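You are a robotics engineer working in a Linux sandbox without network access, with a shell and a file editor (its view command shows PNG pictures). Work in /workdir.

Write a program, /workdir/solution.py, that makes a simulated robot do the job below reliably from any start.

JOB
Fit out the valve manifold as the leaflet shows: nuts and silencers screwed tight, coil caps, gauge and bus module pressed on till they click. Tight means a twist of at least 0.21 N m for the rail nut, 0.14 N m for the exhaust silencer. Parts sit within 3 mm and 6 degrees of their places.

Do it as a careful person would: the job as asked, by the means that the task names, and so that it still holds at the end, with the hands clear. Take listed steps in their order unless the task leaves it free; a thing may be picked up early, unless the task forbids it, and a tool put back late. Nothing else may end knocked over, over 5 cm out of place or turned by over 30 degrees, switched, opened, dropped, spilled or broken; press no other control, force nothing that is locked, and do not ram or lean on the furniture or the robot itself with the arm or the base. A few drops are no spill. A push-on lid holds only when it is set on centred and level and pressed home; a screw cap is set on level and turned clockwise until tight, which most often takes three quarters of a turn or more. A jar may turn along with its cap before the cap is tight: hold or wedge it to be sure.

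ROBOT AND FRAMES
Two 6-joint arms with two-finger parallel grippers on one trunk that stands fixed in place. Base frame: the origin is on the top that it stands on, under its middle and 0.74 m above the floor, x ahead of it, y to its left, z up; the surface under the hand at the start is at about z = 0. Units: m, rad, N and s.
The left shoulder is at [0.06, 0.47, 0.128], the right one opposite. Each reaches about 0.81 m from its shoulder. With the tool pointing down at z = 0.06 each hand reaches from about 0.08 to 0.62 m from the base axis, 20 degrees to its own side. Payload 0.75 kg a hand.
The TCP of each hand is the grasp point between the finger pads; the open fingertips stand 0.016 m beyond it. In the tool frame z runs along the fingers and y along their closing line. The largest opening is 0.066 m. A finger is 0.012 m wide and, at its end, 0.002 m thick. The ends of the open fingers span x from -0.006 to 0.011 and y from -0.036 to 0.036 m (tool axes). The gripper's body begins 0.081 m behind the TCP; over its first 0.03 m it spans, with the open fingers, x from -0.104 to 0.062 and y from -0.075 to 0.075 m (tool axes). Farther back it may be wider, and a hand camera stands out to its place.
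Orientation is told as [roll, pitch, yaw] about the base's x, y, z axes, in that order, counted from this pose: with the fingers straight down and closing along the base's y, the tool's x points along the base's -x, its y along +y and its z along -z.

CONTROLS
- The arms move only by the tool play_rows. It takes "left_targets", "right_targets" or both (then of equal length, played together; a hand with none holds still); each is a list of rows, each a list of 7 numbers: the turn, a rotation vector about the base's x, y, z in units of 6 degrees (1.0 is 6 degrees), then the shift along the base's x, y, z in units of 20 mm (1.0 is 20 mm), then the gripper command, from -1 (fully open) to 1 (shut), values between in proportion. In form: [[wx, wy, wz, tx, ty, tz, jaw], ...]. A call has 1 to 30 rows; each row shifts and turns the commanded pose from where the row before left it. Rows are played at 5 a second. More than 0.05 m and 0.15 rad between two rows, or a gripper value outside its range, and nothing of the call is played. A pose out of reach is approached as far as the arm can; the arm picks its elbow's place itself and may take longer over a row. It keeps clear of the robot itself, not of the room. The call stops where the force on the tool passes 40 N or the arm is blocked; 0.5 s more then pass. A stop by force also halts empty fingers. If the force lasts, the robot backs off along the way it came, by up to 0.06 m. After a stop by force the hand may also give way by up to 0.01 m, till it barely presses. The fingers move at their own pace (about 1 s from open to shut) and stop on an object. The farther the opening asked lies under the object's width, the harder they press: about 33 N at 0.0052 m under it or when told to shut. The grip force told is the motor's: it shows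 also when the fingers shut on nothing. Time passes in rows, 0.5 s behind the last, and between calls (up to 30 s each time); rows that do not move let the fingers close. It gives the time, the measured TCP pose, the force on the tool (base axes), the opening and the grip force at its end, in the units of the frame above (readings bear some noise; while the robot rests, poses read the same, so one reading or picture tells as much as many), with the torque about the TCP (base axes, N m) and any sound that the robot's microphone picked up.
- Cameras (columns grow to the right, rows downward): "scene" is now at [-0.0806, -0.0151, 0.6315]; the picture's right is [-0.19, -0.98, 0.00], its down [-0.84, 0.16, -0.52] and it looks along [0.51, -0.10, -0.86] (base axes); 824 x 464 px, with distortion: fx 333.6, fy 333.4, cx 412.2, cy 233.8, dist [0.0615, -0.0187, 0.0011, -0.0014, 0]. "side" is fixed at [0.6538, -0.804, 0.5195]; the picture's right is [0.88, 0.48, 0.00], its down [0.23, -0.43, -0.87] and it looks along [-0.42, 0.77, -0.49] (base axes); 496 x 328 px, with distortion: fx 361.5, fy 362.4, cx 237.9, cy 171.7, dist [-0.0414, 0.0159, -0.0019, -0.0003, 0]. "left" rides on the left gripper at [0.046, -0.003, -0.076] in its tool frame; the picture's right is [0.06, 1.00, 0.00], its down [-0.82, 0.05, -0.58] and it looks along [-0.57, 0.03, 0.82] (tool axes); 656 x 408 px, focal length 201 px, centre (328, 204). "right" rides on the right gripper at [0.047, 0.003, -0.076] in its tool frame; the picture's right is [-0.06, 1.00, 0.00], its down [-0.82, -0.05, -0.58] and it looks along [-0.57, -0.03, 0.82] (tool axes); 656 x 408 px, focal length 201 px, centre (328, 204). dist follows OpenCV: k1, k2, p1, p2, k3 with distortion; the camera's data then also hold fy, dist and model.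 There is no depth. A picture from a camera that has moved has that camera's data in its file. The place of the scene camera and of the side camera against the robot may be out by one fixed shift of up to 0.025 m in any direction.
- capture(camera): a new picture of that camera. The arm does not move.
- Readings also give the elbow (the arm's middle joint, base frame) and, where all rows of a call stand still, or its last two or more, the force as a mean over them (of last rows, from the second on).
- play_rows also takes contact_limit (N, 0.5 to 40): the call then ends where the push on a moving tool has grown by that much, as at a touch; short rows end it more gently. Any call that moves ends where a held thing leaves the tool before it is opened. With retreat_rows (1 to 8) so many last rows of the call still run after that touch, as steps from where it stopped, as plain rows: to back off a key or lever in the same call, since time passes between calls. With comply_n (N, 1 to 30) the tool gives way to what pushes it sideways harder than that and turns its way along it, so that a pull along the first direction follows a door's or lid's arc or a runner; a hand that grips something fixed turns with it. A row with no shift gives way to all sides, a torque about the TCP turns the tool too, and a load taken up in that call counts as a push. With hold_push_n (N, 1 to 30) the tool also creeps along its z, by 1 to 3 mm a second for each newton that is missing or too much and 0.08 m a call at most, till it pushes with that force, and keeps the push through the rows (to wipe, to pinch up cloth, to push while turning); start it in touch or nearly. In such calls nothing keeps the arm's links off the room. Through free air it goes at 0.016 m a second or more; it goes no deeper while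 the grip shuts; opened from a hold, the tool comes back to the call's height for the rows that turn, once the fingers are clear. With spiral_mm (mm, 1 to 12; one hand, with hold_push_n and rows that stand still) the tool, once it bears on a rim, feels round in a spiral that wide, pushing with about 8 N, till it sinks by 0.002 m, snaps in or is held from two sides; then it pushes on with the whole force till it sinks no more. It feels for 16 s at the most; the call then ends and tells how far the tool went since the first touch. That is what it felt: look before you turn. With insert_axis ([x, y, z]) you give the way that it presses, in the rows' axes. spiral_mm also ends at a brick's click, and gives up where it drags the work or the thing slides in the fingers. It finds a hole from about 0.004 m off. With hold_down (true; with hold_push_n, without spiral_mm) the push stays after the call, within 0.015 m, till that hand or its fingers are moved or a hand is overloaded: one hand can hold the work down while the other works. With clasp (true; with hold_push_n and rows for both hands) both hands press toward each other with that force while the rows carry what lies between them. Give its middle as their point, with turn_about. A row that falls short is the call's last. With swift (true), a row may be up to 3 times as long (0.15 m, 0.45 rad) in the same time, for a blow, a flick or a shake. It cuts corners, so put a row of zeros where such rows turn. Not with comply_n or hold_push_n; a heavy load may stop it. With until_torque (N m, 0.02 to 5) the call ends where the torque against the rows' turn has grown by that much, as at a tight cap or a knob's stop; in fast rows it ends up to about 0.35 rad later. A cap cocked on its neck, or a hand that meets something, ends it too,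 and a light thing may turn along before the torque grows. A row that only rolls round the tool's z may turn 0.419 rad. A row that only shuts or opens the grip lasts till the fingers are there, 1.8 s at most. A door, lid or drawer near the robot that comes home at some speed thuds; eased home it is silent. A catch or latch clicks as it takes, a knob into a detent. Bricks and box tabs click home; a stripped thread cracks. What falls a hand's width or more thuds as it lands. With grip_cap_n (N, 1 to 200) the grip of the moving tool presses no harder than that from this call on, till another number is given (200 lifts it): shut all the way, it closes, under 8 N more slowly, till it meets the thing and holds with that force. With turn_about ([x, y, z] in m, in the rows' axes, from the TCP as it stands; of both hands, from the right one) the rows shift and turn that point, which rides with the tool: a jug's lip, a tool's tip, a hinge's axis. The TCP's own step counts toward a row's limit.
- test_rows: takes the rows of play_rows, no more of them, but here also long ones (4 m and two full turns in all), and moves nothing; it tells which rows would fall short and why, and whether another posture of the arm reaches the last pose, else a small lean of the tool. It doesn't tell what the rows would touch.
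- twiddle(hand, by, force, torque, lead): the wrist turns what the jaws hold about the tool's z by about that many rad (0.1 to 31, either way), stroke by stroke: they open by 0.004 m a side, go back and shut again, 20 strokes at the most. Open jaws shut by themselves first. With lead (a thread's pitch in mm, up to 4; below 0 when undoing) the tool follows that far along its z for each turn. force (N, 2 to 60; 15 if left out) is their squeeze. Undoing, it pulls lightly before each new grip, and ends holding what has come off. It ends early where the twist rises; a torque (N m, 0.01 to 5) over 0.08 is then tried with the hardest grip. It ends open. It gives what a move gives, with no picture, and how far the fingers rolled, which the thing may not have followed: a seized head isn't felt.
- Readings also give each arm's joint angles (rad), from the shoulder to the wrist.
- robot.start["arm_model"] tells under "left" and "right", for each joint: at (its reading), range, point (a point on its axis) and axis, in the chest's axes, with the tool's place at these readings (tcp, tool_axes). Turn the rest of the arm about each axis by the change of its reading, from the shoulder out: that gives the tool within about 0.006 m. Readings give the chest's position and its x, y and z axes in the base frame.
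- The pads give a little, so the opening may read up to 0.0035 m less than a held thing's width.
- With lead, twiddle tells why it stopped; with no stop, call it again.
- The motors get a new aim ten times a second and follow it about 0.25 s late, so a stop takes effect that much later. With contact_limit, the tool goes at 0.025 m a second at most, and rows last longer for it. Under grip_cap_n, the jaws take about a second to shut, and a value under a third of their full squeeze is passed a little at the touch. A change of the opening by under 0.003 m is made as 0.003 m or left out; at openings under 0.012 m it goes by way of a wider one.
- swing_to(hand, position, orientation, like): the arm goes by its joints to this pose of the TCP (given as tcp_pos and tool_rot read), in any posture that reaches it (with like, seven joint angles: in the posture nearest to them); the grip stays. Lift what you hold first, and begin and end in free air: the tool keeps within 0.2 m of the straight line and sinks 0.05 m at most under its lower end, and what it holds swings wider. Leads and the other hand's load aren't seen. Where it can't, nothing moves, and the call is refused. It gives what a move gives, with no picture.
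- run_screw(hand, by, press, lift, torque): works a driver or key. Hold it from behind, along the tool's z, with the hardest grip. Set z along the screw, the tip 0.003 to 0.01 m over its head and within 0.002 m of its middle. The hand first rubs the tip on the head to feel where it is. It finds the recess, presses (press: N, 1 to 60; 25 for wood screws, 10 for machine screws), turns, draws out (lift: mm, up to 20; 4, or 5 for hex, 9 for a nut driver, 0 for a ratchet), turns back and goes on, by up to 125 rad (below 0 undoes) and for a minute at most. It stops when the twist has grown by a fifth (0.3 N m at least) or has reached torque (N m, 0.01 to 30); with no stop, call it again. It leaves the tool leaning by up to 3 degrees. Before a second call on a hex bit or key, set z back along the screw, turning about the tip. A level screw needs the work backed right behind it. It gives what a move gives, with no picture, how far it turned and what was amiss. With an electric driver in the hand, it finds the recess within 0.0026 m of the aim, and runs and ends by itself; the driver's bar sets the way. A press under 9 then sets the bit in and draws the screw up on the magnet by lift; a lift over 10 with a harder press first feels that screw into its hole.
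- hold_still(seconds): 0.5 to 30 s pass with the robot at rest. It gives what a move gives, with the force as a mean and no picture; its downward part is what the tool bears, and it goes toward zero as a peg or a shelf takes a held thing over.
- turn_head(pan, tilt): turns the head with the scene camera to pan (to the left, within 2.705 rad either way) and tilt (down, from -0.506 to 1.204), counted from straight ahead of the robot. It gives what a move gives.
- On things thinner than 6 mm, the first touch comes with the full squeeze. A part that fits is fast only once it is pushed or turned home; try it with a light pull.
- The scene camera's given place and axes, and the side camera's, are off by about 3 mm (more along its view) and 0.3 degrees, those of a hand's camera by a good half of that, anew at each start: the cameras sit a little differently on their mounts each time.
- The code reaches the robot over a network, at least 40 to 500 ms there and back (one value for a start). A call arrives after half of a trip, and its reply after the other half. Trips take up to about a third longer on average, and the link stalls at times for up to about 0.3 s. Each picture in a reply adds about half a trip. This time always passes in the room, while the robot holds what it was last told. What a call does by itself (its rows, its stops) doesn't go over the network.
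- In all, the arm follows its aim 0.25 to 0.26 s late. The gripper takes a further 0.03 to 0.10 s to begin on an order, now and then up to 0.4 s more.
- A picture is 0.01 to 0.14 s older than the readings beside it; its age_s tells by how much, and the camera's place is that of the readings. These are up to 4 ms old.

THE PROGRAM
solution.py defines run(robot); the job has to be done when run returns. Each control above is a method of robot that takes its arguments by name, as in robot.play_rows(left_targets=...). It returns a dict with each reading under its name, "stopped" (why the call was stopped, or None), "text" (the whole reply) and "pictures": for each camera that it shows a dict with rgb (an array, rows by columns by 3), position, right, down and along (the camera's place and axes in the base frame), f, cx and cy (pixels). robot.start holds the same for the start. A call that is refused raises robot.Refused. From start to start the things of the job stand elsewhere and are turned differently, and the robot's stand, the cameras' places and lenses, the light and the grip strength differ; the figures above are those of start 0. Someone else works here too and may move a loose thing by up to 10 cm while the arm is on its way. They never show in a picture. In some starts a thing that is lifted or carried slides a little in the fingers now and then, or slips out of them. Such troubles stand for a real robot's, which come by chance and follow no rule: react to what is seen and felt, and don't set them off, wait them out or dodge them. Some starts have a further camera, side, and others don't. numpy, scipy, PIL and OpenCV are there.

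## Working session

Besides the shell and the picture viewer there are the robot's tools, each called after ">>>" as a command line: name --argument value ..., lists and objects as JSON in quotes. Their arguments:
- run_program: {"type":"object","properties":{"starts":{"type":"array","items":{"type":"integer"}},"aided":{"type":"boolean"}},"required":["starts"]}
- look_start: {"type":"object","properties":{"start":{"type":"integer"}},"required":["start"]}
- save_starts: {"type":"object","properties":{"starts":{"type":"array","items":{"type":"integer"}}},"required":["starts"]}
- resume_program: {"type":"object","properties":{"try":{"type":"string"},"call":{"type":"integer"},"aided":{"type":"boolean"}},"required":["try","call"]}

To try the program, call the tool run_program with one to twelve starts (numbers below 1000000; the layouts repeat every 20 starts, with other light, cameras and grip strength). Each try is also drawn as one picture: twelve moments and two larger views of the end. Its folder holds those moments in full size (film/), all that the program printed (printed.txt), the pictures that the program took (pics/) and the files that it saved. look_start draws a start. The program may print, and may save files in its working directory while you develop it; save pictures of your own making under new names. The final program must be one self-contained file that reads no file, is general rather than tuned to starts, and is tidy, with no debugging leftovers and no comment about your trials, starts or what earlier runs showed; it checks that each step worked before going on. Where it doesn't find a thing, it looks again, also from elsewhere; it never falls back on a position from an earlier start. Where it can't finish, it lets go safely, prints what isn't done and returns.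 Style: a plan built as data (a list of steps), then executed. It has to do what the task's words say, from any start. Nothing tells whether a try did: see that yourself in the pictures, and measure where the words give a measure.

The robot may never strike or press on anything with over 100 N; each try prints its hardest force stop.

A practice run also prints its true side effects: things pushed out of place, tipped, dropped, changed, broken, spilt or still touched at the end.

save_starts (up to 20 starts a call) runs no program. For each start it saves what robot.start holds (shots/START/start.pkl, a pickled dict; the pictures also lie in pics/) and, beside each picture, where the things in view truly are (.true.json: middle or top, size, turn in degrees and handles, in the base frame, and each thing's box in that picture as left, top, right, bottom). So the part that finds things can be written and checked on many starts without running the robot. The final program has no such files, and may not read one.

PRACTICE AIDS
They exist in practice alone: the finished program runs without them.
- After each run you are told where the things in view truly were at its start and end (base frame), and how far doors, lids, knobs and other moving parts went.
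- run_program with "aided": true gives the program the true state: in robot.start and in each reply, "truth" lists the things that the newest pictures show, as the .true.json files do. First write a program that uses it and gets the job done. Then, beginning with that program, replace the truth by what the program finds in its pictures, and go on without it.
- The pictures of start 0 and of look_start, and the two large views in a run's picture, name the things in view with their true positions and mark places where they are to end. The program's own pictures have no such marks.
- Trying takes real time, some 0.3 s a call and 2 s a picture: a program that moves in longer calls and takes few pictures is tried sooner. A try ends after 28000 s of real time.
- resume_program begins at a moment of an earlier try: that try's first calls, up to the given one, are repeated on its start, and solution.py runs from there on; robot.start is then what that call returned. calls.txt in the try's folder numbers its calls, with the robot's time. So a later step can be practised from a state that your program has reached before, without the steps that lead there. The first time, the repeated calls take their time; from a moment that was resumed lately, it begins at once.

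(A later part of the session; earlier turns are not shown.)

```bash
cd /workdir && cat src/d_*.py src/f_*.py
```

```text
# ------------------------------------------------------------------------------------ pictures

def sample(image, uv):
    """The image's values at the places uv, an array of any shape that ends in (column, row)."""
    flat = np.nan_to_num(uv.reshape(-1, 2)).clip(-9, 9999).astype("f4")
    grid = np.resize(flat, (len(flat) // 256 + 1, 256, 2))
    values = cv2.remap(image, grid, None, cv2.INTER_LINEAR, borderMode=cv2.BORDER_REPLICATE)
    values = values.reshape(-1, *image.shape[2:])[:len(flat)]
    return values.reshape(*uv.shape[:-1], *image.shape[2:])


def camera_pose(data):
    axes = np.array([data["right"], data["down"], data["along"]]).T
    return pose(rot(rotvec(axes)), data["position"])


class Picture:
    """One picture with its camera. A hand's camera also knows its fingers, which hide things."""

    MEANS, SPREADS = (np.array(column, "f4") for column in zip(*PALETTE.values()))

    def __init__(self, data, camera=None, riders=(), placed=()):
        self.rgb = np.asarray(data["rgb"], "f4")
        self.size = np.array(self.rgb.shape[1::-1])
        self.focal = np.array([data["f"], data.get("fy", data["f"])])
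        self.centre = np.array([data["cx"], data["cy"]]) - 0.5
        self.dist = np.array(data.get("dist", np.zeros(5)), float)
        self.pose = camera_pose(data) if camera is None else camera
        self.data = data  # DEV
        self.riders = list(riders)
        self.table = self.table_colour(placed)  # DEV
        self.smooth = cv2.GaussianBlur(self.rgb / self.table_colour(placed), (0, 0), 0.6)
        red, green, blue = cv2.split(np.log(self.smooth + 0.08))
        red, blue = red - green, blue - green
        damping = 1 / np.sqrt(1 + 2 * (red * red + blue * blue))
        self.tones = cv2.merge([red * damping, blue * damping, np.log(self.smooth.mean(2) + 0.08)])

    def table_colour(self, placed):
        """The colour of the bare table where it is well lit."""
        uv = np.mgrid[2:self.size[0]:6, 2:self.size[1]:6].reshape(2, -1).T
        pixels = sample(cv2.blur(self.rgb, (5, 5)), uv) + 1
        pale = (pixels.max(1) < 2.2 * pixels.min(1)) & (pixels[:, 1] > 60)
        near = pale & (np.abs(self.on_level(uv, 0)[:, :2] - [0.3, 0]) < [0.32, 0.54]).all(1)
        bare = near & ~self.cover(placed, margin=12)[uv[:, 1], uv[:, 0]]
        pixels = pixels[next((mask for mask in (bare, near, pale) if mask.sum() > 80), ...)]
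        return np.median(pixels[pixels[:, 1] >= np.median(pixels[:, 1])], axis=0)

    def project(self, points):
        """Pixels of points in the camera's frame."""
        xy = points[..., :2] / np.maximum(points[..., 2:], 1e-3)
        if self.dist.any():
            k1, k2, p1, p2, k3 = self.dist
            r2 = np.minimum((xy ** 2).sum(-1, keepdims=True), 3.5)
            radial = 1 + r2 * (k1 + r2 * (k2 + r2 * k3)) + 2 * (xy @ [[p2], [p1]])
            xy = xy * radial + r2 * [p2, p1]
        return xy * self.focal + self.centre

    def pixels(self, points):
        return self.project(apply(inverse(self.pose), points))

    def rays(self, uv):
        """Unit rays, in the camera's frame, through pixels."""
        xy = (np.reshape(uv, (-1, 2)) - self.centre) / self.focal
        if self.dist.any() and len(xy):
            xy = cv2.undistortPoints(xy[:, None], np.eye(3), self.dist)[:, 0]
        return unit(np.c_[xy, np.ones(len(xy))])

    def on_level(self, uv, height):
        """The points at a height that the pixels show."""
        rays, eye = self.rays(uv) @ self.pose[:3, :3].T, self.pose[:3, 3]
        return eye + rays * ((height - eye[2]) / np.minimum(rays[:, 2:], -1e-3))

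    def holds(self, uv, margin=3):
        return ((uv >= margin) & (uv < self.size - margin)).all(-1)

    def likeness(self, tones, colour):
        """How well tones go with a colour, from 0 to 1."""
        misfit = (((tones - self.MEANS[colour]) / self.SPREADS[colour]) ** 2).sum(-1)
        return 1 / (1 + (misfit / 12) ** 2)

    @cached_property
    def shares(self):
        """For each colour a map of how likely each pixel is to show it."""
        tones = cv2.split(self.tones)
        maps = []
        for means, spreads in zip(self.MEANS, self.SPREADS):
            misfit = sum(np.square((t - m) / s) for t, m, s in zip(tones, means, spreads))
            maps.append(1 / np.square(np.square(1 + misfit / 8)))
        maps = np.array(maps)
        return (maps / np.maximum(maps.max(0), 0.02)).astype("f2")

    def cover(self, placed, colours=PALETTE, margin=2):
        """A mask of the pixels taken by those solids of the placed shapes that have the colours."""
        mask = np.zeros(self.size[::-1], "u1")
        wanted = [COLOUR[name] for name in colours]
        for shape, T in self.in_view(placed):
            for solid in shape.solids:
                corners = apply(T, solid.corners)
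                if solid.colour in wanted and corners[:, 2].max() > 0.02:
                    uv = np.rint(self.project(corners)).clip(-30000, 30000).astype("i4")
                    cv2.fillConvexPoly(mask, cv2.convexHull(uv), 1)
        return cv2.dilate(mask, np.ones((2 * margin + 1,) * 2, "u1")) > 0

    def behind_or_before(self, shape, T, placed, slack=0.03):
        """Those placed shapes that may overlap a shape in the picture."""
        def cone(shape, T, slack=0.0):
            ray = apply(T, shape.middle) - self.pose[:3, 3]
            sine = (shape.radius + slack) / norm(ray)
            return unit(ray), np.arcsin(sine) if sine < 1 else np.pi

        axis, width = cone(shape, T, slack)
        return [other for other in placed for ray, spread in [cone(*other)]
                if np.arccos(np.clip(axis @ ray, -1, 1)) < width + spread]

    def in_view(self, placed):
        """The (shape, pose) pairs in the camera's frame, followed by what rides with it."""
        to_camera = inverse(self.pose)
        return [(shape, to_camera @ T) for shape, T in placed] + self.riders


@dataclass
class Outline:
    """The visible edge points of some placed shapes.

    sides holds the colours due on either side of each, beyond tells which side is off the
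    shape, and scale is the number of pixels to a millimetre.
    """
    owner: np.ndarray
    local: np.ndarray
    uv: np.ndarray
    normal: np.ndarray
    weight: np.ndarray
    sides: np.ndarray
    beyond: np.ndarray
    scale: np.ndarray


def outline(picture, placed, tracked, gap=1.3, most=2000):
    """The outline of those placed shapes whose indices are in tracked."""
    placed = picture.in_view(placed)
    owner, local, points, ends = [], [], [], []
    for k in tracked:
        shape, T = placed[k]
        edges = shape.edges[shape.edges_facing(inverse(T)[:3, 3])]
        owner.append(np.full(len(edges), k))
        local.append(edges[:, 0])
        points.append(apply(T, edges[:, 0]))
        ends.append(apply(T, edges[:, 0] + edges[:, 1]))
    owner, local, points, ends = map(np.concatenate, (owner, local, points, ends))
    uv = picture.project(points)
    along = picture.project(ends) - uv
    keep = np.flatnonzero(picture.holds(uv) & (points[:, 2] > 0.02))
    keep = keep[::len(keep) // most + 1]
    owner, local, points, uv, along = (a[keep] for a in (owner, local, points, uv, along))
    normal = unit(along[:, ::-1] * [1, -1])
    probes = np.concatenate([uv, uv - gap * normal, uv + gap * normal])
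    ranges, colour, face, hit = (a.reshape(3, len(uv), *a.shape[1:])
                                 for a in cast(placed, np.zeros(3), picture.rays(probes)))
    keep = ranges[0] > norm(points, axis=1) - 0.7 * MM
    keep &= (hit[1] == owner) | (hit[2] == owner)
    alike = colour[1] == colour[2]
    keep &= ~alike | (((face[1] * face[2]).sum(1) < 0.5) & (colour[1] != COLOUR["black"]))
    weight = np.minimum(norm(along, axis=1) / 3, 1.2) * np.where(alike, 0.4, 1.0)
    columns = (owner, local, uv, normal, weight, colour[1:].T, (hit[1:] != owner).T,
               picture.focal[0] * MM / points[:, 2])
    return Outline(*(column[keep] for column in columns))


def edge_candidates(picture, line, span, count=3):
    """The best edges across each outline point: their offsets, merits and steps in brightness."""
    steps = np.arange(-span - 3, span + 3.01, 0.5)
    places = line.uv[:, None] + steps[:, None] * line.normal[:, None]
    aside = line.normal[:, None, ::-1] * [0.9, -0.9]
    profile = sum(sample(picture.smooth, places + k * aside) for k in (-1, 0, 1)) / 3
    change = profile[:, 3:] + profile[:, 2:-1] - profile[:, 1:-2] - profile[:, :-3]
    strength = norm(change, axis=2)
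    tones = sample(picture.tones, places)
    likeness = [picture.likeness(tones, line.sides[:, k, None]) for k in (0, 1)]
    before, after = (np.maximum(likeness[k], 0.35 * line.beyond[:, k, None] * (1 - likeness[1 - k]))
                     for k in (0, 1))
    left, middle, right = strength[:, 3:-5], strength[:, 4:-4], strength[:, 5:-3]
    agreement = (np.maximum(before[:, :-11], before[:, 2:-9])
                 * np.maximum(after[:, 9:-2], after[:, 11:]))
    merit = middle ** 2 / (middle ** 2 + 0.12 ** 2) * agreement
    merit *= (middle > left) & (middle >= right)
    vertex = 0.25 * (right - left) / np.maximum(2 * middle - left - right, 1e-6)
    offsets = steps[5:-6] + 0.25 + vertex.clip(-0.25, 0.25)
    shade = profile.mean(2) + 0.03
    contrast = (shade[:, 10:-1] - shade[:, 1:-10]) / (shade[:, 10:-1] + shade[:, 1:-10])
    best = np.argsort(-merit, axis=1)[:, :count]
    return [np.take_along_axis(a, best, 1) for a in (offsets, merit, contrast)]


def leeway(degrees, millimetres):
    """A freedom to turn about and shift along x, y and z by so much."""
    spreads = np.r_[np.broadcast_to(degrees, 3) * DEG, np.broadcast_to(millimetres, 3) * MM]
    return np.diag(spreads)[:, spreads > 0]


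@dataclass
class Sighting:
    """A shape to match to a picture.

    freedom is a 6 x n matrix whose columns are the twists, about the shape's middle, by which
    its pose is in doubt; None means that it stands still in the room. A carried shape moves
    with the camera. support and extent come out of the match: the share of its outline that was
    found, and how much outline was due.
    """
    shape: Shape
    pose: np.ndarray
    freedom: np.ndarray = None
    carried: bool = False
    trust: float = 1.0
    support: float = 0.0
    extent: float = 0.0
    doubt: np.ndarray = None


def match(picture, sightings, camera_freedom=None, pivot=None, spans=(7, 3, 2)):
    """Moves the camera and the sightings so that their outlines fall on the picture's edges.

    The camera's freedom is about pivot. Gives the covariance that is left of its twist.
    """
    camera_freedom = np.zeros((6, 0)) if camera_freedom is None else camera_freedom
    pivot = picture.pose[:3, 3].copy() if pivot is None else pivot
    freedoms = [camera_freedom] + [np.zeros((6, 0)) if s.freedom is None else s.freedom
                                   for s in sightings]
    stops = np.cumsum([0] + [f.shape[1] for f in freedoms])
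    slots = [slice(a, b) for a, b in zip(stops, stops[1:])]
    camera, starts = picture.pose.copy(), [s.pose.copy() for s in sightings]
    middles = [apply(s.pose, s.shape.middle) for s in sightings]
    tracked = [k for k, s in enumerate(sightings) if s.trust > 0]
    trust = np.array([s.trust for s in sightings])
    state = np.zeros(stops[-1] + 1)
    information = np.eye(len(state))

    def place():
        motion = nudge(camera_freedom @ state[slots[0]], pivot)
        picture.pose = motion @ camera
        for s, start, middle, freedom, slot in zip(sightings, starts, middles, freedoms[1:],
                                                   slots[1:]):
            s.pose = nudge(freedom @ state[slot], middle) @ start if freedom.size else start
            if s.carried:
                s.pose = motion @ s.pose

    def linearise(line):
        """How far each point now lies along its search line, and the slopes of that."""
        points = np.zeros_like(line.local)
        for k in tracked:
            points[line.owner == k] = apply(sightings[k].pose, line.local[line.owner == k])
        seen = apply(inverse(picture.pose), points)
        across = line.normal * picture.focal / seen[:, 2:]
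        pull = np.c_[across, -(across * seen[:, :2]).sum(1) / seen[:, 2]] @ picture.pose[:3, :3].T
        slopes = np.zeros((len(points), len(state)))
        for k in tracked:
            rows = line.owner == k
            movers = [(1, middles[k], k + 1)] + [(-1, pivot, 0)] * (not sightings[k].carried)
            for sign, centre, index in movers:
                if freedoms[index].size:
                    lever = np.c_[np.cross(points[rows] - centre, pull[rows]), pull[rows]]
                    slopes[rows, slots[index]] = sign * lever @ freedoms[index]
        return ((picture.project(seen) - line.uv) * line.normal).sum(1), slopes

    for span in spans:
        line = outline(picture, [(s.shape, s.pose) for s in sightings], tracked)
        if len(line.uv) < 3:
            found = np.zeros(len(line.uv))
            break
        offsets, merit, contrast = edge_candidates(picture, line, span)
        slack = np.hypot(1.0, 0.45 * line.scale)[:, None]
        for width in np.geomspace(span / 2, 0.55, 6 if span > 3 else 3):
            moved, slopes = linearise(line)
            gaps = offsets - moved[:, None] - BLOOM * state[-1] * contrast
            shares = merit * np.exp(-0.5 * (gaps / width) ** 2)
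            found = np.minimum(2.5 * (merit * (np.abs(gaps) < slack)).max(1), 1)
            total = shares.sum(1) + 1e-9
            slopes[:, -1] = BLOOM * (shares * contrast).sum(1) / total
            weight = line.weight * trust[line.owner] * total / (total + 0.15) / width ** 2
            information = slopes.T @ (slopes * weight[:, None]) + np.eye(len(state))
            wanted = (shares * gaps).sum(1) / total
            state += np.linalg.solve(information, slopes.T @ (weight * wanted) - state)
            place()
    covariance = np.linalg.inv(information)
    doubts = [f @ covariance[slot, slot] @ f.T for f, slot in zip(freedoms, slots)]
    for k in tracked:
        weight = line.weight * (line.owner == k) * (line.sides[:, 0] != line.sides[:, 1])
        sightings[k].extent = weight.sum()
        sightings[k].support = weight @ found / max(weight.sum(), 1e-9)
        sightings[k].doubt = doubts[k + 1]
    picture.bloom = BLOOM * state[-1]  # DEV
    return doubts[0]


BLOOM = 0.3


def best_turn(picture, placed, turns, gap):
    """Which of some turns of the camera best lays the first shape's colours on the picture.

    Looks gap pixels to either side of the outline. Gives the score, from 0 to 1, and the turn.
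    """
    line = outline(picture, placed, [0], gap, most=260)
    keep = line.sides[:, 0] != line.sides[:, 1]
    if keep.sum() < 8:
        return 0.0, np.eye(3)
    score = line.weight[keep] / line.weight[keep].sum()
    for side, sign in enumerate((-1, 1)):
        rays = picture.rays(line.uv[keep] + sign * gap * line.normal[keep])
        uv = picture.project(rays.astype("f4") @ turns)
        column, row = np.rint(uv).clip(0, picture.size - 1).astype(int).transpose(2, 0, 1)
        share, other = (picture.shares[line.sides[keep, k], row, column] for k in (side, 1 - side))
        share = np.maximum(share, 0.7 * line.beyond[keep, side] * (1 - other))
        score = score * np.where(picture.holds(uv), share, 0.5)
    score = score.sum(1)
    return score.max(), turns[score.argmax()].astype(float)


def turns_about(ray, step, count, rolls=(0,)):
    """A grid of turns that swing a ray aside by up to count steps, and roll about it."""
    axes = rot_between(UP, unit(ray)) * step
    steps = range(-count, count + 1)
    return np.array([rot(axes @ v) for v in itertools.product(steps, steps, rolls)], "f4")


def turn_to_fit(picture, placed, reach):
    """Turns a camera that may be far off, by up to reach, till the first shape roughly fits."""
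    ray = apply(inverse(picture.pose), placed[0][1][:3, 3])
    for step, gap in ((reach / 7, 3.5), (reach / 20, 2.0)):
        _, turn = best_turn(picture, placed, turns_about(ray, step, 7, range(-4, 5, 2)), gap)
        picture.pose = picture.pose @ pose(rot(rotvec(turn)))


def scan(picture, shape, poses, others, reach, step):
    """Slides each of some poses, level, by up to reach; gives (score, pose) pairs, best first."""
    results, turns, aimed = [], None, None
    for T in poses:
        middle = apply(T, shape.middle)
        ray = apply(inverse(picture.pose), middle)
        if aimed is None or norm(ray - aimed) > 0.02:
            turns, aimed = turns_about(ray, step / norm(ray), round(reach / step)), ray
        gap = max(1.3, 0.8 * step * picture.focal[0] / norm(ray))
        score, turn = best_turn(picture, [(shape, T)] + others, turns, gap)
        found = picture.on_level(picture.project(ray @ turn), middle[2])[0]
        results.append((score, shift(*(found - middle)) @ T))
    return sorted(results, key=lambda result: -result[0])


# ------------------------------------------------------------------------------------ searching

NO_TURN = np.eye(3, dtype="f4")[None]
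CELL = 2.5 * MM
LOOKALIKES = {"black": ("black", "slate"), "metal": ("metal", "slate", "white", "black"),
              "brass": ("brass", "yellow"), "yellow": ("brass", "yellow")}


def find_manifold(picture):
    """The manifold's pose in a picture of the whole table, or None."""
    poses = [pose(rot_z(-90 * DEG), (x, y, 0))
             for x in np.arange(0.2, 0.5, 0.08) for y in np.arange(-0.24, 0.25, 0.08)]
    rough = scan(picture, MANIFOLD, poses, [], 0.044, 0.004)[:3]
    poses = [T @ pose(rot_z(angle * DEG)) for _, T in rough for angle in range(-6, 7, 2)]
    best = scan(picture, MANIFOLD, poses, [], 0.01, 0.002)[0][1]
    sighting = Sighting(MANIFOLD, best, leeway((0, 0, 2), (10, 10, 0)))
    match(picture, [sighting], leeway(0.3, 6), spans=(3, 2))
    return sighting.pose if sighting.support > 0.6 else None


def find_leaflet(picture, manifold):
    """The pose of the leaflet, which stands behind the manifold."""
    poses = [manifold @ pose(rot_z(angle * DEG), (x, 0.235, 0))
             for x in np.arange(-0.24, 0.25, 0.06) for angle in (-6, -2, 2, 6)]
    best = scan(picture, LEAFLET, poses, [], 0.04, 0.005)[0][1]
    sighting = Sighting(LEAFLET, best, leeway((0, 0, 3), (8, 8, 0)))
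    match(picture, [sighting], spans=(4, 2))
    return sighting.pose


def exposure(picture, shape, T, others):
    """The share of a shape that lies in the picture with nothing before it."""
    points = apply(inverse(picture.pose) @ T, shape.edges[::4, 0])
    ranges = cast(picture.in_view(others + [(shape, T)]), np.zeros(3), unit(points))
    free = (ranges[3] == len(others)) | (ranges[0] > norm(points, axis=1) - MM)
    return np.mean(free & picture.holds(picture.project(points)) & (points[:, 2] > 0.02))


def refine(picture, shape, T, others, freedom):
    """Matches one shape to a picture; gives how well it fits, from 0 to 1, and its pose."""
    sighting = Sighting(shape, T, freedom)
    match(picture, [sighting] + [Sighting(*other, trust=0) for other in others], spans=(4, 2))
    gap = np.hypot(1.5, picture.focal[0] * 1.2 * MM / norm(T[:3, 3] - picture.pose[:3, 3]))
    colours, _ = best_turn(picture, [(shape, sighting.pose)] + others, NO_TURN, gap)
    shown = sighting.extent / (sighting.extent + 1.5)
    return shown * np.sqrt(colours * sighting.support), sighting.pose


ON_LEVEL = leeway((0.3, 0.3, 8), (5, 5, 0.4))


def spun(T, shape, angle):
    """A pose turned about the upright through its shape's middle."""
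    return nudge(np.r_[UP * angle, 0, 0, 0], apply(T, shape.middle)) @ T


def best_fit(picture, shape, poses, others, reach):
    """The best fit of a shape that lies within reach of one of some rough poses."""
    others = picture.behind_or_before(shape, poses[0], others)
    fine = 2.5 * MM / shape.radius
    fits = []
    for _, rough in scan(picture, shape, poses, others, reach, 3 * MM)[:2]:
        nearby = [spun(rough, shape, k * fine) for k in (0, -1, 1)]
        T = scan(picture, shape, nearby, others, 4.5 * MM, 1.5 * MM)[0][1]
        fits.append(refine(picture, shape, T, others, ON_LEVEL))
    return max(fits, key=lambda fit: fit[0])


def patches(picture, kind, manifold, placed):
    """Yields places on the table that show a kind's colour for no known reason, clearest first.

    Each comes as a pose; for the rail it also tells the direction.
    """
    leaflet = [pair for pair in placed if pair[0] is LEAFLET]
    alike = LOOKALIKES.get(kind.colour, [kind.colour])
    known = picture.cover(placed, alike) | picture.cover(leaflet)
    odd = ((picture.shares[COLOUR[kind.colour]] > 0.8) & ~known).astype("f4")
    x, y = np.meshgrid(np.arange(-0.64, 0.64, CELL), np.arange(-0.40, 0.38, CELL))
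    ground = np.stack([x, y, DECK * MM * ((np.abs(x) < 0.145) & (np.abs(y) < 0.073))], -1)
    seen = apply(inverse(picture.pose) @ manifold, ground * [1, 1, 0] + kind.shape.middle * UP)
    uv = picture.project(seen)
    plan = sample(odd, uv) * picture.holds(uv) * (seen[..., 2] > 0.02)
    size = max(3, round(0.8 * (kind.shape.high - kind.shape.low)[:2].min() / CELL))
    if kind is RAIL:
        angles = np.arange(0, 180, 3) * DEG
        along, across = np.meshgrid(*[np.arange(-54, 55)] * 2)
        bars = [(np.abs(across * np.cos(a) - along * np.sin(a)) < 3) & (np.hypot(along, across) < 54)
                for a in angles]
        layers = (cv2.filter2D(plan, -1, bar.astype("f4") / bar.sum()) for bar in bars)
    else:
        angles, layers = [0], [cv2.blur(plan, (size, size)) - 0.8 * cv2.blur(plan, (33, 33))]
    density, direction = np.zeros_like(plan), np.zeros_like(plan)
    for angle, layer in zip(angles, layers):
        direction[layer > density], density = angle, np.maximum(density, layer)
    density = cv2.GaussianBlur(density, (0, 0), 1.5)
    for _ in range(3 * kind.count + 6):
        row, column = np.unravel_index(density.argmax(), density.shape)
        if density[row, column] < 0.16:
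            return
        cv2.circle(density, (int(column), int(row)), 9, 0, -1)
        yield manifold @ pose(rot_z(direction[row, column]), ground[row, column] * [1, 1, 0])


def identify(picture, kind, spot, others, fallen):
    """The best fit of a kind of part at a spot, either upright or fallen over."""
    if kind is RAIL:
        steps = [pose(rot_z(angle * DEG)) @ shift(x)
                 for x in (0, -0.04, 0.04, -0.08, 0.08) for angle in (0, -2.5, 2.5)]
    else:
        steps = [pose(rot_z(angle * DEG)) for angle in range(0, 360 // (1 if fallen else kind.folds), 15)]
    rests = kind.rests[1:] if fallen else kind.rests[:1]
    poses = [spot @ step @ rest for rest in rests for step in steps]
    return best_fit(picture, kind.shape, poses, others, 0.03 if kind is GAUGE else 0.021)
```

```bash
cd /workdir && cat src/e_*.py src/g_*.py
```

```text
# ---------------------------------------------------------------------------------------- arms

SHOULDERS = {"left": np.array([0.06, 0.47, 0.128]), "right": np.array([0.06, -0.47, 0.128])}
UPPER_ARM, FOREARM, HAND, BEND = 0.30585, 0.30002, 0.1997, 0.19596
WIDEST = 0.066


def forward(shoulder, q):
    """The tool's pose at the joint angles q."""
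    swivel = rot_z(q[0])
    upper, fore = q[1] + BEND, q[1] + q[2]
    wrist = [UPPER_ARM * np.sin(upper) + FOREARM * np.sin(fore), 0,
             UPPER_ARM * np.cos(upper) + FOREARM * np.cos(fore)]
    R = swivel @ rot_y(fore) @ rot_z(q[3]) @ rot_y(q[4]) @ rot_z(q[5])
    return pose(R, shoulder + swivel @ wrist + HAND * R[:, 2])


def backward(shoulder, T):
    """The joint angles for a tool pose, or for an array of them; too far a pose gets a straight arm."""
    wrist = T[..., :3, 3] - HAND * T[..., :3, 2] - shoulder
    x, y, z = np.moveaxis(wrist, -1, 0)
    cosine = (x * x + y * y + z * z - UPPER_ARM ** 2 - FOREARM ** 2) / (2 * UPPER_ARM * FOREARM)
    elbow, swivel = np.arccos(np.clip(cosine, -1, 1)), np.arctan2(y, x)
    upper = (np.arctan2(np.hypot(x, y), z)
             - np.arctan2(FOREARM * np.sin(elbow), UPPER_ARM + FOREARM * np.cos(elbow)))
    c1, s1, c2, s2 = (f(a)[..., None] for a in (swivel, upper + elbow) for f in (np.cos, np.sin))
    out, aside = c1 * T[..., 0, :3] + s1 * T[..., 1, :3], c1 * T[..., 1, :3] - s1 * T[..., 0, :3]
    under, ahead = c2 * out - s2 * T[..., 2, :3], s2 * out + c2 * T[..., 2, :3]
    return np.stack([swivel, upper - BEND, elbow + BEND, np.arctan2(aside[..., 2], under[..., 2]),
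                     np.arccos(np.clip(ahead[..., 2], -1, 1)),
                     np.arctan2(ahead[..., 1], -ahead[..., 0])], -1)


def straight(A, B, step=0.03):
    """Poses from A to B in a line, a row apart."""
    twist = twist_between(A, B)
    count = int(max(norm(twist[3:]) / step, norm(twist[:3]) / 0.12)) + 1
    return [blend(A, B, (k + 1) / count) for k in range(count)]


class Arm:
    """One arm. Its methods take and give true tool poses, not those that the motors report.

    errors holds what makes the two differ: the joints' offsets, the tilt and shift of the
    mounting, the links' bending, and the tilt and shift of the hand's camera.
    """

    ERROR_SPREADS = np.repeat([0.02, 0.06, 0.025, 0.04, 0.005, 0.002, 0.008, 0.003, 0.0015],
                              [3, 1, 1, 1, 3, 3, 4, 3, 3])

    def __init__(self, robot, name):
        self.robot, self.name, self.shoulder = robot, name, SHOULDERS[name]
        self.errors = np.zeros(len(self.ERROR_SPREADS))
        self.read(robot.start)
        self.nominal_mount = inverse(self.reading) @ camera_pose(robot.start["pictures"][name])
        self.drag, self.trim = np.zeros(6), np.zeros(6)
        self.aim = forward(self.shoulder, self.joints + self.lead(self.joints))
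        self.jaw = WIDEST
        self.load, self.hold = None, None
        self.elbow_room = 0.09

    def read(self, reply):
        roll, pitch, yaw = reply[f"{self.name}_tool_rot"]
        self.reading = pose(rot_z(yaw) @ rot_y(pitch) @ rot_x(roll) @ DOWNWARD,
                            reply[f"{self.name}_tcp_pos"])
        self.joints = backward(self.shoulder, self.reading)
        self.opening = reply[f"{self.name}_opening"]
        self.force = np.array(reply[f"{self.name}_contact_force"])
        self.reply = reply

    @staticmethod
    def offsets(q, errors):
        upper, fore, hand = np.sin([q[1] + BEND, q[1] + q[2], q[1] + q[2] + q[4]])
        return errors[:6] + [0, errors[12] * upper + errors[13] * fore, errors[14] * fore,
                             0, errors[15] * hand, 0]

    def tool_at(self, q, errors):
        return (nudge(errors[6:12], self.shoulder)
                @ forward(self.shoulder, q + self.offsets(q, errors)))

    def mount_at(self, errors):
        return self.nominal_mount @ nudge(errors[16:], np.zeros(3))

    @property
    def tool(self):
        return self.tool_at(self.joints, self.errors)

    @property
    def mount(self):
        return self.mount_at(self.errors)

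    def body(self):
        """The arm's shapes with their poses."""
        q = self.joints + self.errors[:6]
        upper = pose(rot_z(q[0]) @ rot_y(q[1]), self.shoulder)
        fore = upper @ pose(rot_y(q[2]), UPPER_ARM * rot_y(BEND)[:, 2])
        return list(zip(LINKS, (upper, fore, self.tool))) + fingers(self.tool, self.opening)

    def joints_for(self, T):
        q = backward(self.shoulder, inverse(nudge(self.errors[6:12], self.shoulder)) @ T)
        return q - self.offsets(q - self.errors[:6], self.errors)

    def lead(self, q):
        """How far the motors must aim past q to get there against weight and friction."""
        upper, fore, hand = np.sin([q[1] + BEND, q[1] + q[2], q[1] + q[2] + q[4]])
        sag = [0, 12 + 18 * upper, 17 * fore - 9, -14 * np.sin(q[3]) * np.sin(q[4]),
               5 * hand - 1.5, 0]
        friction = np.array([2.3, 13.5 + 10 * upper, 7.5, 3.0, 4.5, 3.0])
        return (friction * self.drag - sag) * 1e-3 + self.trim

    def row(self, twist=np.zeros(6)):
        return [*(twist / np.repeat([6 * DEG, 0.02], 3)).tolist(), float(1 - 2 * self.jaw / WIDEST)]

    def rows_for(self, path):
        """The rows that take the tool along a path of poses."""
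        rows, course = [], self.joints
        for T in path:
            q = self.joints_for(T)
            self.drag, course = np.clip(0.4 * self.drag + (q - course) / 2e-3, -1, 1), q
            aim = forward(self.shoulder, q + self.lead(q))
            twist = twist_between(self.aim, aim)
            count = int(max(norm(twist[:3]) / 0.148, norm(twist[3:]) / 0.049)) + 1
            rows += [self.row(twist / count)] * count
            self.aim = aim
        return rows, course

    def play(self, rows, **options):
        """Plays some rows; tells whether they ran to their end."""
        self.read(self.robot.play_rows(**{f"{self.name}_targets": rows}, **options))
        trace(self, rows, options)  # DEV
        short = "out of reach" in self.reply["text"]
        if short or "is now the measured one" in self.reply["text"]:
            self.aim = self.reading
        return not (short or self.reply["stopped"])

    def follow(self, path, free=True, **options):
        """Moves along a path. In free air, the arm learns from where it ends up."""
        rows, goal = self.rows_for(path)
        for first in range(0, len(rows), 30):
            if not self.play(rows[first:first + 30], **options):
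                return False
        if free:
            miss = twist_between(self.tool, path[-1]) / [0.012, 0.012, 0.02, 1.8 * MM, 1.8 * MM, 4 * MM]
            self.trim += (0.85 if len(rows) > 3 or norm(miss) > 1 else 0.35) * (goal - self.joints)
        return True

    def move(self, T, step=0.03, **options):
        return self.follow(straight(self.tool, T, step), **options)

    def settle(self, T, within=0.6 * MM, tries=4):
        """Moves to a pose till the tool is that near to it, seen from above."""
        for _ in range(tries):
            miss = twist_between(self.tool, T)
            if max(norm(miss[3:5]), abs(miss[5]) / 3, norm(miss[:3]) * 0.04) < within:
                return True
            self.move(T)
        return False

    def strain(self, T):
        """How awkward a tool pose, or each of an array, is for the arm; over 1 is out of bounds."""
        swivel, shoulder, elbow, _, wrist, roll = np.moveaxis(backward(self.shoulder, T), -1, 0)
        outward = -np.sin(swivel) * np.sign(self.shoulder[1])
        radius = norm(T[..., :2, 3] - HAND * T[..., :2, 2] - self.shoulder[:2], axis=-1)
        nearness = [(0.75 - elbow) / 0.3, (0.25 - radius) / 0.06, (wrist - 1.95) / 0.17,
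                    (0.6 - wrist) / 0.3, (np.abs(roll) - 2.6) / 0.22,
                    1 + (-0.3 * np.sin(shoulder) * outward - self.elbow_room) / 0.04,
                    (np.abs(swivel) - 1.9) / 0.4]
        return np.maximum(np.max(nearness, axis=0), 0)

    def eased(self, T):
        """The pose, leant toward or away from the shoulder as far as it takes to reach it well."""
        axis = unit(np.cross(UP, T[:3, 3] - self.shoulder))
        angles = np.arange(-50, 51, 2) * DEG
        poses = np.array([pose(rot(axis * a) @ T[:3, :3], T[:3, 3]) for a in angles])
        return poses[np.argmin(np.maximum(self.strain(poses), 0.9) + 0.3 * np.abs(angles))]

    def viewpoint(self, target, distance, roll, tilt=(0, 0)):
        """A tool pose from which the camera sees a target clear of the fingers."""
        swivel = np.arctan2(*(target - self.shoulder)[1::-1])
        R = rot_z(swivel) @ rot([tilt[1], -tilt[0], 0]) @ DOWNWARD @ rot_z(roll)
        return pose(R, target - R @ (distance * rot_y(-14 * DEG)[:, 2] + self.mount[:3, 3]))

    def sweep(self, A, B, inset=0.0):
        """Poses from A to B with every joint turning evenly, drawn in by inset, and not dipping."""
        a, b = backward(self.shoulder, A), backward(self.shoulder, B)
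        path = [A]
        for share in np.linspace(0, 1, 161):
            T = forward(self.shoulder, a + share * (b - a))
            T[:2, 3] -= inset * np.sin(np.pi * share) * unit(T[:2, 3] - self.shoulder[:2])
            T[2, 3] = max(T[2, 3], min(A[2, 3], B[2, 3]))
            twist = twist_between(path[-1], T)
            if norm(twist[:3]) > 0.115 or norm(twist[3:]) > 0.036:
                path.append(T)
        return path[1:] + [B]

    def route(self, start, goal, height, inset=0.0):
        """A path that rises to a height, crosses over and comes down."""
        over = [T if T[2, 3] >= height else self.eased(shift(z=height - T[2, 3]) @ T)
                for T in (start, goal)]
        return straight(start, over[0]) + self.sweep(*over, inset) + straight(over[1], goal)

    def roll(self, angle, sink=0.0, step=0.4, **options):
        """Rolls the tool about its own axis while it advances along it."""
        count, axis = int(abs(angle) / step) + 1, self.aim[:3, 2]
        twist = np.r_[axis * angle, axis * sink]
        self.aim = nudge(twist, self.aim[:3, 3]) @ self.aim
        self.drag[5] = np.sign(angle)
        return self.play([self.row(twist / count)] * count, **options)

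    def set_jaw(self, opening):
        self.jaw = float(np.clip(opening, 0, WIDEST))
        self.play([self.row()])

    def picture(self, placed):
        data = self.robot.capture(camera=self.name)["pictures"][self.name]
        return Picture(data, self.tool @ self.mount, fingers(inverse(self.mount), self.opening), placed)


class Calibration:
    """Fits the arms' errors and the manifold's place to the views that the hands had of it."""

    PLACE_FREEDOM = np.diag([0, 0, 0.3 * DEG, 0.012, 0.012, 0.002])[:, 2:]
    SCATTER = np.diag([0.05 * DEG] * 3 + [0.2 * MM] * 3) ** 2

    def __init__(self, arms, rough):
        self.arms, self.rough, self.manifold = arms, rough, rough
        self.size = len(Arm.ERROR_SPREADS)
        self.state = np.zeros(2 * self.size + self.PLACE_FREEDOM.shape[1])
        self.covariance = np.eye(len(self.state))
        self.views = []

    def slots(self, arm):
        first = self.arms.index(arm) * self.size
        return np.r_[first:first + self.size, 2 * self.size:len(self.state)]

    def place(self, values):
        return nudge(self.PLACE_FREEDOM @ values, self.rough[:3, 3]) @ self.rough

    def expected(self, arm, q, values):
        """The pose against the manifold of a frame that rides with the camera, near the TCP."""
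        errors = values[:self.size] * Arm.ERROR_SPREADS
        return (inverse(self.place(values[self.size:])) @ arm.tool_at(q, errors)
                @ arm.mount_at(errors) @ inverse(arm.nominal_mount))

    def linearised(self, arm, q):
        values = self.state[self.slots(arm)]
        T = self.expected(arm, q, values)
        slopes = [twist_between(T, self.expected(arm, q, values + step)) / 1e-3
                  for step in np.eye(len(values)) * 1e-3]
        return values, T, np.array(slopes).T

    def freedom(self, arm):
        """The twists about the TCP by which the arm's camera is now in doubt."""
        slopes = np.kron(np.eye(2), self.manifold[:3, :3]) @ self.linearised(arm, arm.joints)[2]
        covariance = self.covariance[np.ix_(self.slots(arm), self.slots(arm))]
        return np.linalg.cholesky(4 * slopes @ covariance @ slopes.T + 12 * self.SCATTER)

    def add(self, arm, camera, doubt):
        """Takes in that the arm's camera was seen to be at a pose, with a covariance."""
        turn = np.kron(np.eye(2), self.manifold[:3, :3])
        seen = inverse(self.manifold) @ camera @ inverse(arm.nominal_mount)
        weight = np.linalg.inv(2 * turn.T @ doubt @ turn + self.SCATTER)
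        self.views.append([arm, arm.joints, seen, weight, self.linearised(arm, arm.joints)])
        for _ in range(3):
            self.refit()
        self.manifold = self.place(self.state[2 * self.size:])
        for each in self.arms:
            each.errors = self.state[self.slots(each)][:self.size] * Arm.ERROR_SPREADS

    def refit(self):
        information, gradient = np.eye(len(self.state)), -self.state
        for view in self.views:
            arm, q, seen, weight, (values, _, _) = view
            slots = self.slots(arm)
            if norm(self.state[slots] - values) > 0.5:
                view[-1] = self.linearised(arm, q)
            values, expected, slopes = view[-1]
            miss = twist_between(expected, seen) - slopes @ (self.state[slots] - values)
            if view is not self.views[-1]:
                weight = weight / (1 + miss @ weight @ miss / 25)
            information[np.ix_(slots, slots)] += slopes.T @ weight @ slopes
            gradient[slots] += slopes.T @ weight @ miss
        self.covariance = np.linalg.inv(information)
        self.state = self.state + self.covariance @ gradient


# ----------------------------------------------------------------------------------- the bench

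class Trouble(Exception):
    """Something didn't work out; the text says what."""


@dataclass(eq=False)
class Part:
    kind: Kind
    pose: np.ndarray
    seen_from: float = 1.0
    fitted: bool = False

    @property
    def middle(self):
        return apply(self.pose, self.kind.shape.middle)


class Bench:
    """What is known of the things on the table, kept up to date from the pictures."""

    CLOSE = 0.24
    SURE, LIKELY = 0.8, 0.55

    def __init__(self, arms, manifold, leaflet):
        self.arms = arms
        self.calibration = Calibration(arms, manifold)
        self.leaflet = inverse(manifold) @ leaflet
        self.parts = []
        self.ruled_out = []
        self.upset = {GAUGE}

    @property
    def manifold(self):
        return self.calibration.manifold

    def lying(self):
        return [part for part in self.parts if all(part is not arm.load for arm in self.arms)]

    def loose(self, kind=None):
        return [part for part in self.lying() if not part.fitted and kind in (None, part.kind)]

    def placed(self, but=None):
        """Everything that stands on the table, as (shape, pose) pairs."""
        return ([(MANIFOLD, self.manifold), (RACK, self.manifold),
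                 (LEAFLET, self.manifold @ self.leaflet), (TRUNK, np.eye(4))]
                + [(part.kind.shape, part.pose) for part in self.lying() if part is not but])

    def look(self, arm):
        """A picture from a hand, which also tells where the hand is and how it holds its load."""
        picture = arm.picture(self.placed())
        if arm.load:
            self.find_load(arm, picture)
            picture.riders.append((arm.load.kind.shape, inverse(arm.mount) @ arm.hold))
        self.find_hand(arm, picture)
        keep(picture, self, arm)  # DEV
        return picture

    def find_hand(self, arm, picture):
        """Improves the calibration if the picture shows enough of the manifold."""
        if norm(arm.tool[:2, 3] - self.manifold[:2, 3]) > 0.27:
            return
        freedom, pivot = self.calibration.freedom(arm), arm.tool[:3, 3]
        spread = norm(freedom[:3], 2) + norm(freedom[3:], 2) / 0.2
        if spread > 2 * DEG:
            turn_to_fit(picture, self.placed()[:1], min(1.2 * spread, 14 * DEG))
        sightings = [Sighting(*pair, trust=pair[0] is MANIFOLD) for pair in self.placed()]
        match(picture, sightings, freedom, pivot, spans=(9, 5) if spread > 2 * DEG else (5,))
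        pivot = (picture.pose @ inverse(arm.nominal_mount))[:3, 3]
        doubt = match(picture, sightings, leeway(2, 6), pivot, spans=(3, 2))
        tw = twist_between(arm.tool, picture.pose @ inverse(arm.mount))  # DEV
        log('  hand sup %.2f ext %.0f' % (sightings[0].support, sightings[0].extent), 'innov', tw[:3] / DEG, tw[3:] / MM, 'sd', np.sqrt(np.diag(doubt))[3:] / MM * 10)  # DEV
        if sightings[0].support > 0.8 and sightings[0].extent > 150:
            before = self.manifold
            self.calibration.add(arm, picture.pose, doubt)
            for part in self.parts:
                part.pose = self.manifold @ inverse(before) @ part.pose
        picture.pose = arm.tool @ arm.mount

    def find_load(self, arm, picture):
        """Finds how the part sits in the fingers."""
        shape, tool = arm.load.kind.shape, arm.tool
        axes = np.kron(np.eye(2), tool[:3, :3])
        others = picture.behind_or_before(shape, tool @ arm.hold, self.placed())
        sighting = Sighting(shape, tool @ arm.hold, axes @ leeway((1, 3, 1), (1.5, 0.5, 1)), trust=0.3)
        match(picture, [sighting] + [Sighting(*other, trust=0) for other in others])
        tw = twist_between(arm.hold, inverse(tool) @ sighting.pose)  # DEV
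        log('  load sup %.2f ext %.0f' % (sighting.support, sighting.extent), 'change', tw[:3] / DEG, tw[3:] / MM)  # DEV
        if sighting.support > 0.6:
            arm.hold = inverse(tool) @ sighting.pose

    def overview(self, data):
        """A picture from a fixed camera, with the camera's place corrected by the manifold."""
        picture = Picture(data, placed=self.placed())
        turn_to_fit(picture, self.placed()[:1], 2.5 * DEG)
        middle = picture.pixels(self.manifold[:3, 3])
        picture.pose = camera_pose(data)
        picture.pose[:3, 3] += self.manifold[:3, 3] - picture.on_level(middle, self.manifold[2, 3])[0]
        bodies = [pair for arm in self.arms for pair in arm.body()]
        sightings = [Sighting(*pair, trust=pair[0] is MANIFOLD) for pair in self.placed() + bodies]
        match(picture, sightings, leeway(0.3, 10), spans=(4, 2))
        picture.riders = picture.in_view(bodies)
        keep(picture, self, None)  # DEV
        return picture

    def survey(self, picture, within=2.0):
        """Checks the loose parts that a picture shows from near enough, and seeks missing ones."""
        eye = picture.pose[:3, 3]
        for part in sorted(self.loose(), key=lambda part: norm(part.middle - eye)):
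            if norm(part.middle - eye) < within:
                self.check(picture, part)
        for kind in KINDS:
            if self.missing(kind):
                self.seek(picture, kind, within)

    def missing(self, kind):
        return kind.count - sum(part.kind is kind for part in self.parts)

    def check(self, picture, part):
        """Corrects the pose of a loose part, or forgets the part if it isn't there."""
        shape, distance = part.kind.shape, norm(part.middle - picture.pose[:3, 3])
        others = picture.behind_or_before(shape, part.pose, self.placed(but=part), 0.06)
        if exposure(picture, shape, part.pose, others) < 0.6:
            return
        score, T = best_fit(picture, shape, [part.pose], others, 0.012)
        if score < (self.SURE if distance < self.CLOSE else self.LIKELY):
            spot = pose(rot_z(heading(part.pose)), [*part.middle[:2], self.manifold[2, 3]])
            score, T = max((score, T), self.recognise(picture, part.kind, spot, others),
                           key=lambda fit: fit[0])
        log('  check', part.kind.name, '%.2f d=%.2f' % (score, distance), T[:3, 3] / MM, 'moved', (T[:3, 3] - part.pose[:3, 3]) / MM, 'lean %.0f' % (lean(T) / DEG))  # DEV
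        if score > self.LIKELY:
            if distance < max(self.CLOSE, part.seen_from):
                part.pose, part.seen_from = T, distance
        elif distance < self.CLOSE or score < 0.35:
            self.parts.remove(part)
            self.ruled_out.append(part)

    def recognise(self, picture, kind, spot, others):
        upright = identify(picture, kind, spot, others, fallen=False)
        close = norm(spot[:3, 3] - picture.pose[:3, 3]) < self.CLOSE
        if upright[0] > (self.SURE if kind in self.upset else self.LIKELY * close):
            return upright
        fallen = identify(picture, kind, spot, others, fallen=True)
        return fallen if fallen[0] > upright[0] + 0.06 else upright

    def seek(self, picture, kind, within):
        """Adds the likeliest parts of a kind that a picture shows."""
        eye, placed, fits = picture.pose[:3, 3], self.placed(), []
        for spot in patches(picture, kind, self.manifold, placed):
            distance = norm(spot[:3, 3] - eye)
            taken = [T[:3, 3] for score, T in fits if score > 0.65]
            if distance > self.CLOSE:
                taken += [part.middle for part in self.ruled_out if part.kind is kind]
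            if distance < within and all(norm(spot[:2, 3] - p[:2]) > kind.shape.radius for p in taken):
                fits.append(self.recognise(picture, kind, spot, placed))
            if sum(score > self.SURE for score, _ in fits) >= self.missing(kind):
                break
        for score, T in sorted(fits, key=lambda fit: -fit[0]):
            part = Part(kind, T, norm(T[:3, 3] - eye))
            if score > self.LIKELY and self.missing(kind) and gap_to(part.middle[None], self.placed()) > 4 * MM:
                self.parts.append(part)
                log('  found', kind.name, '%.2f' % score, T[:3, 3] / MM, 'lean %.0f' % (lean(T) / DEG))  # DEV
```

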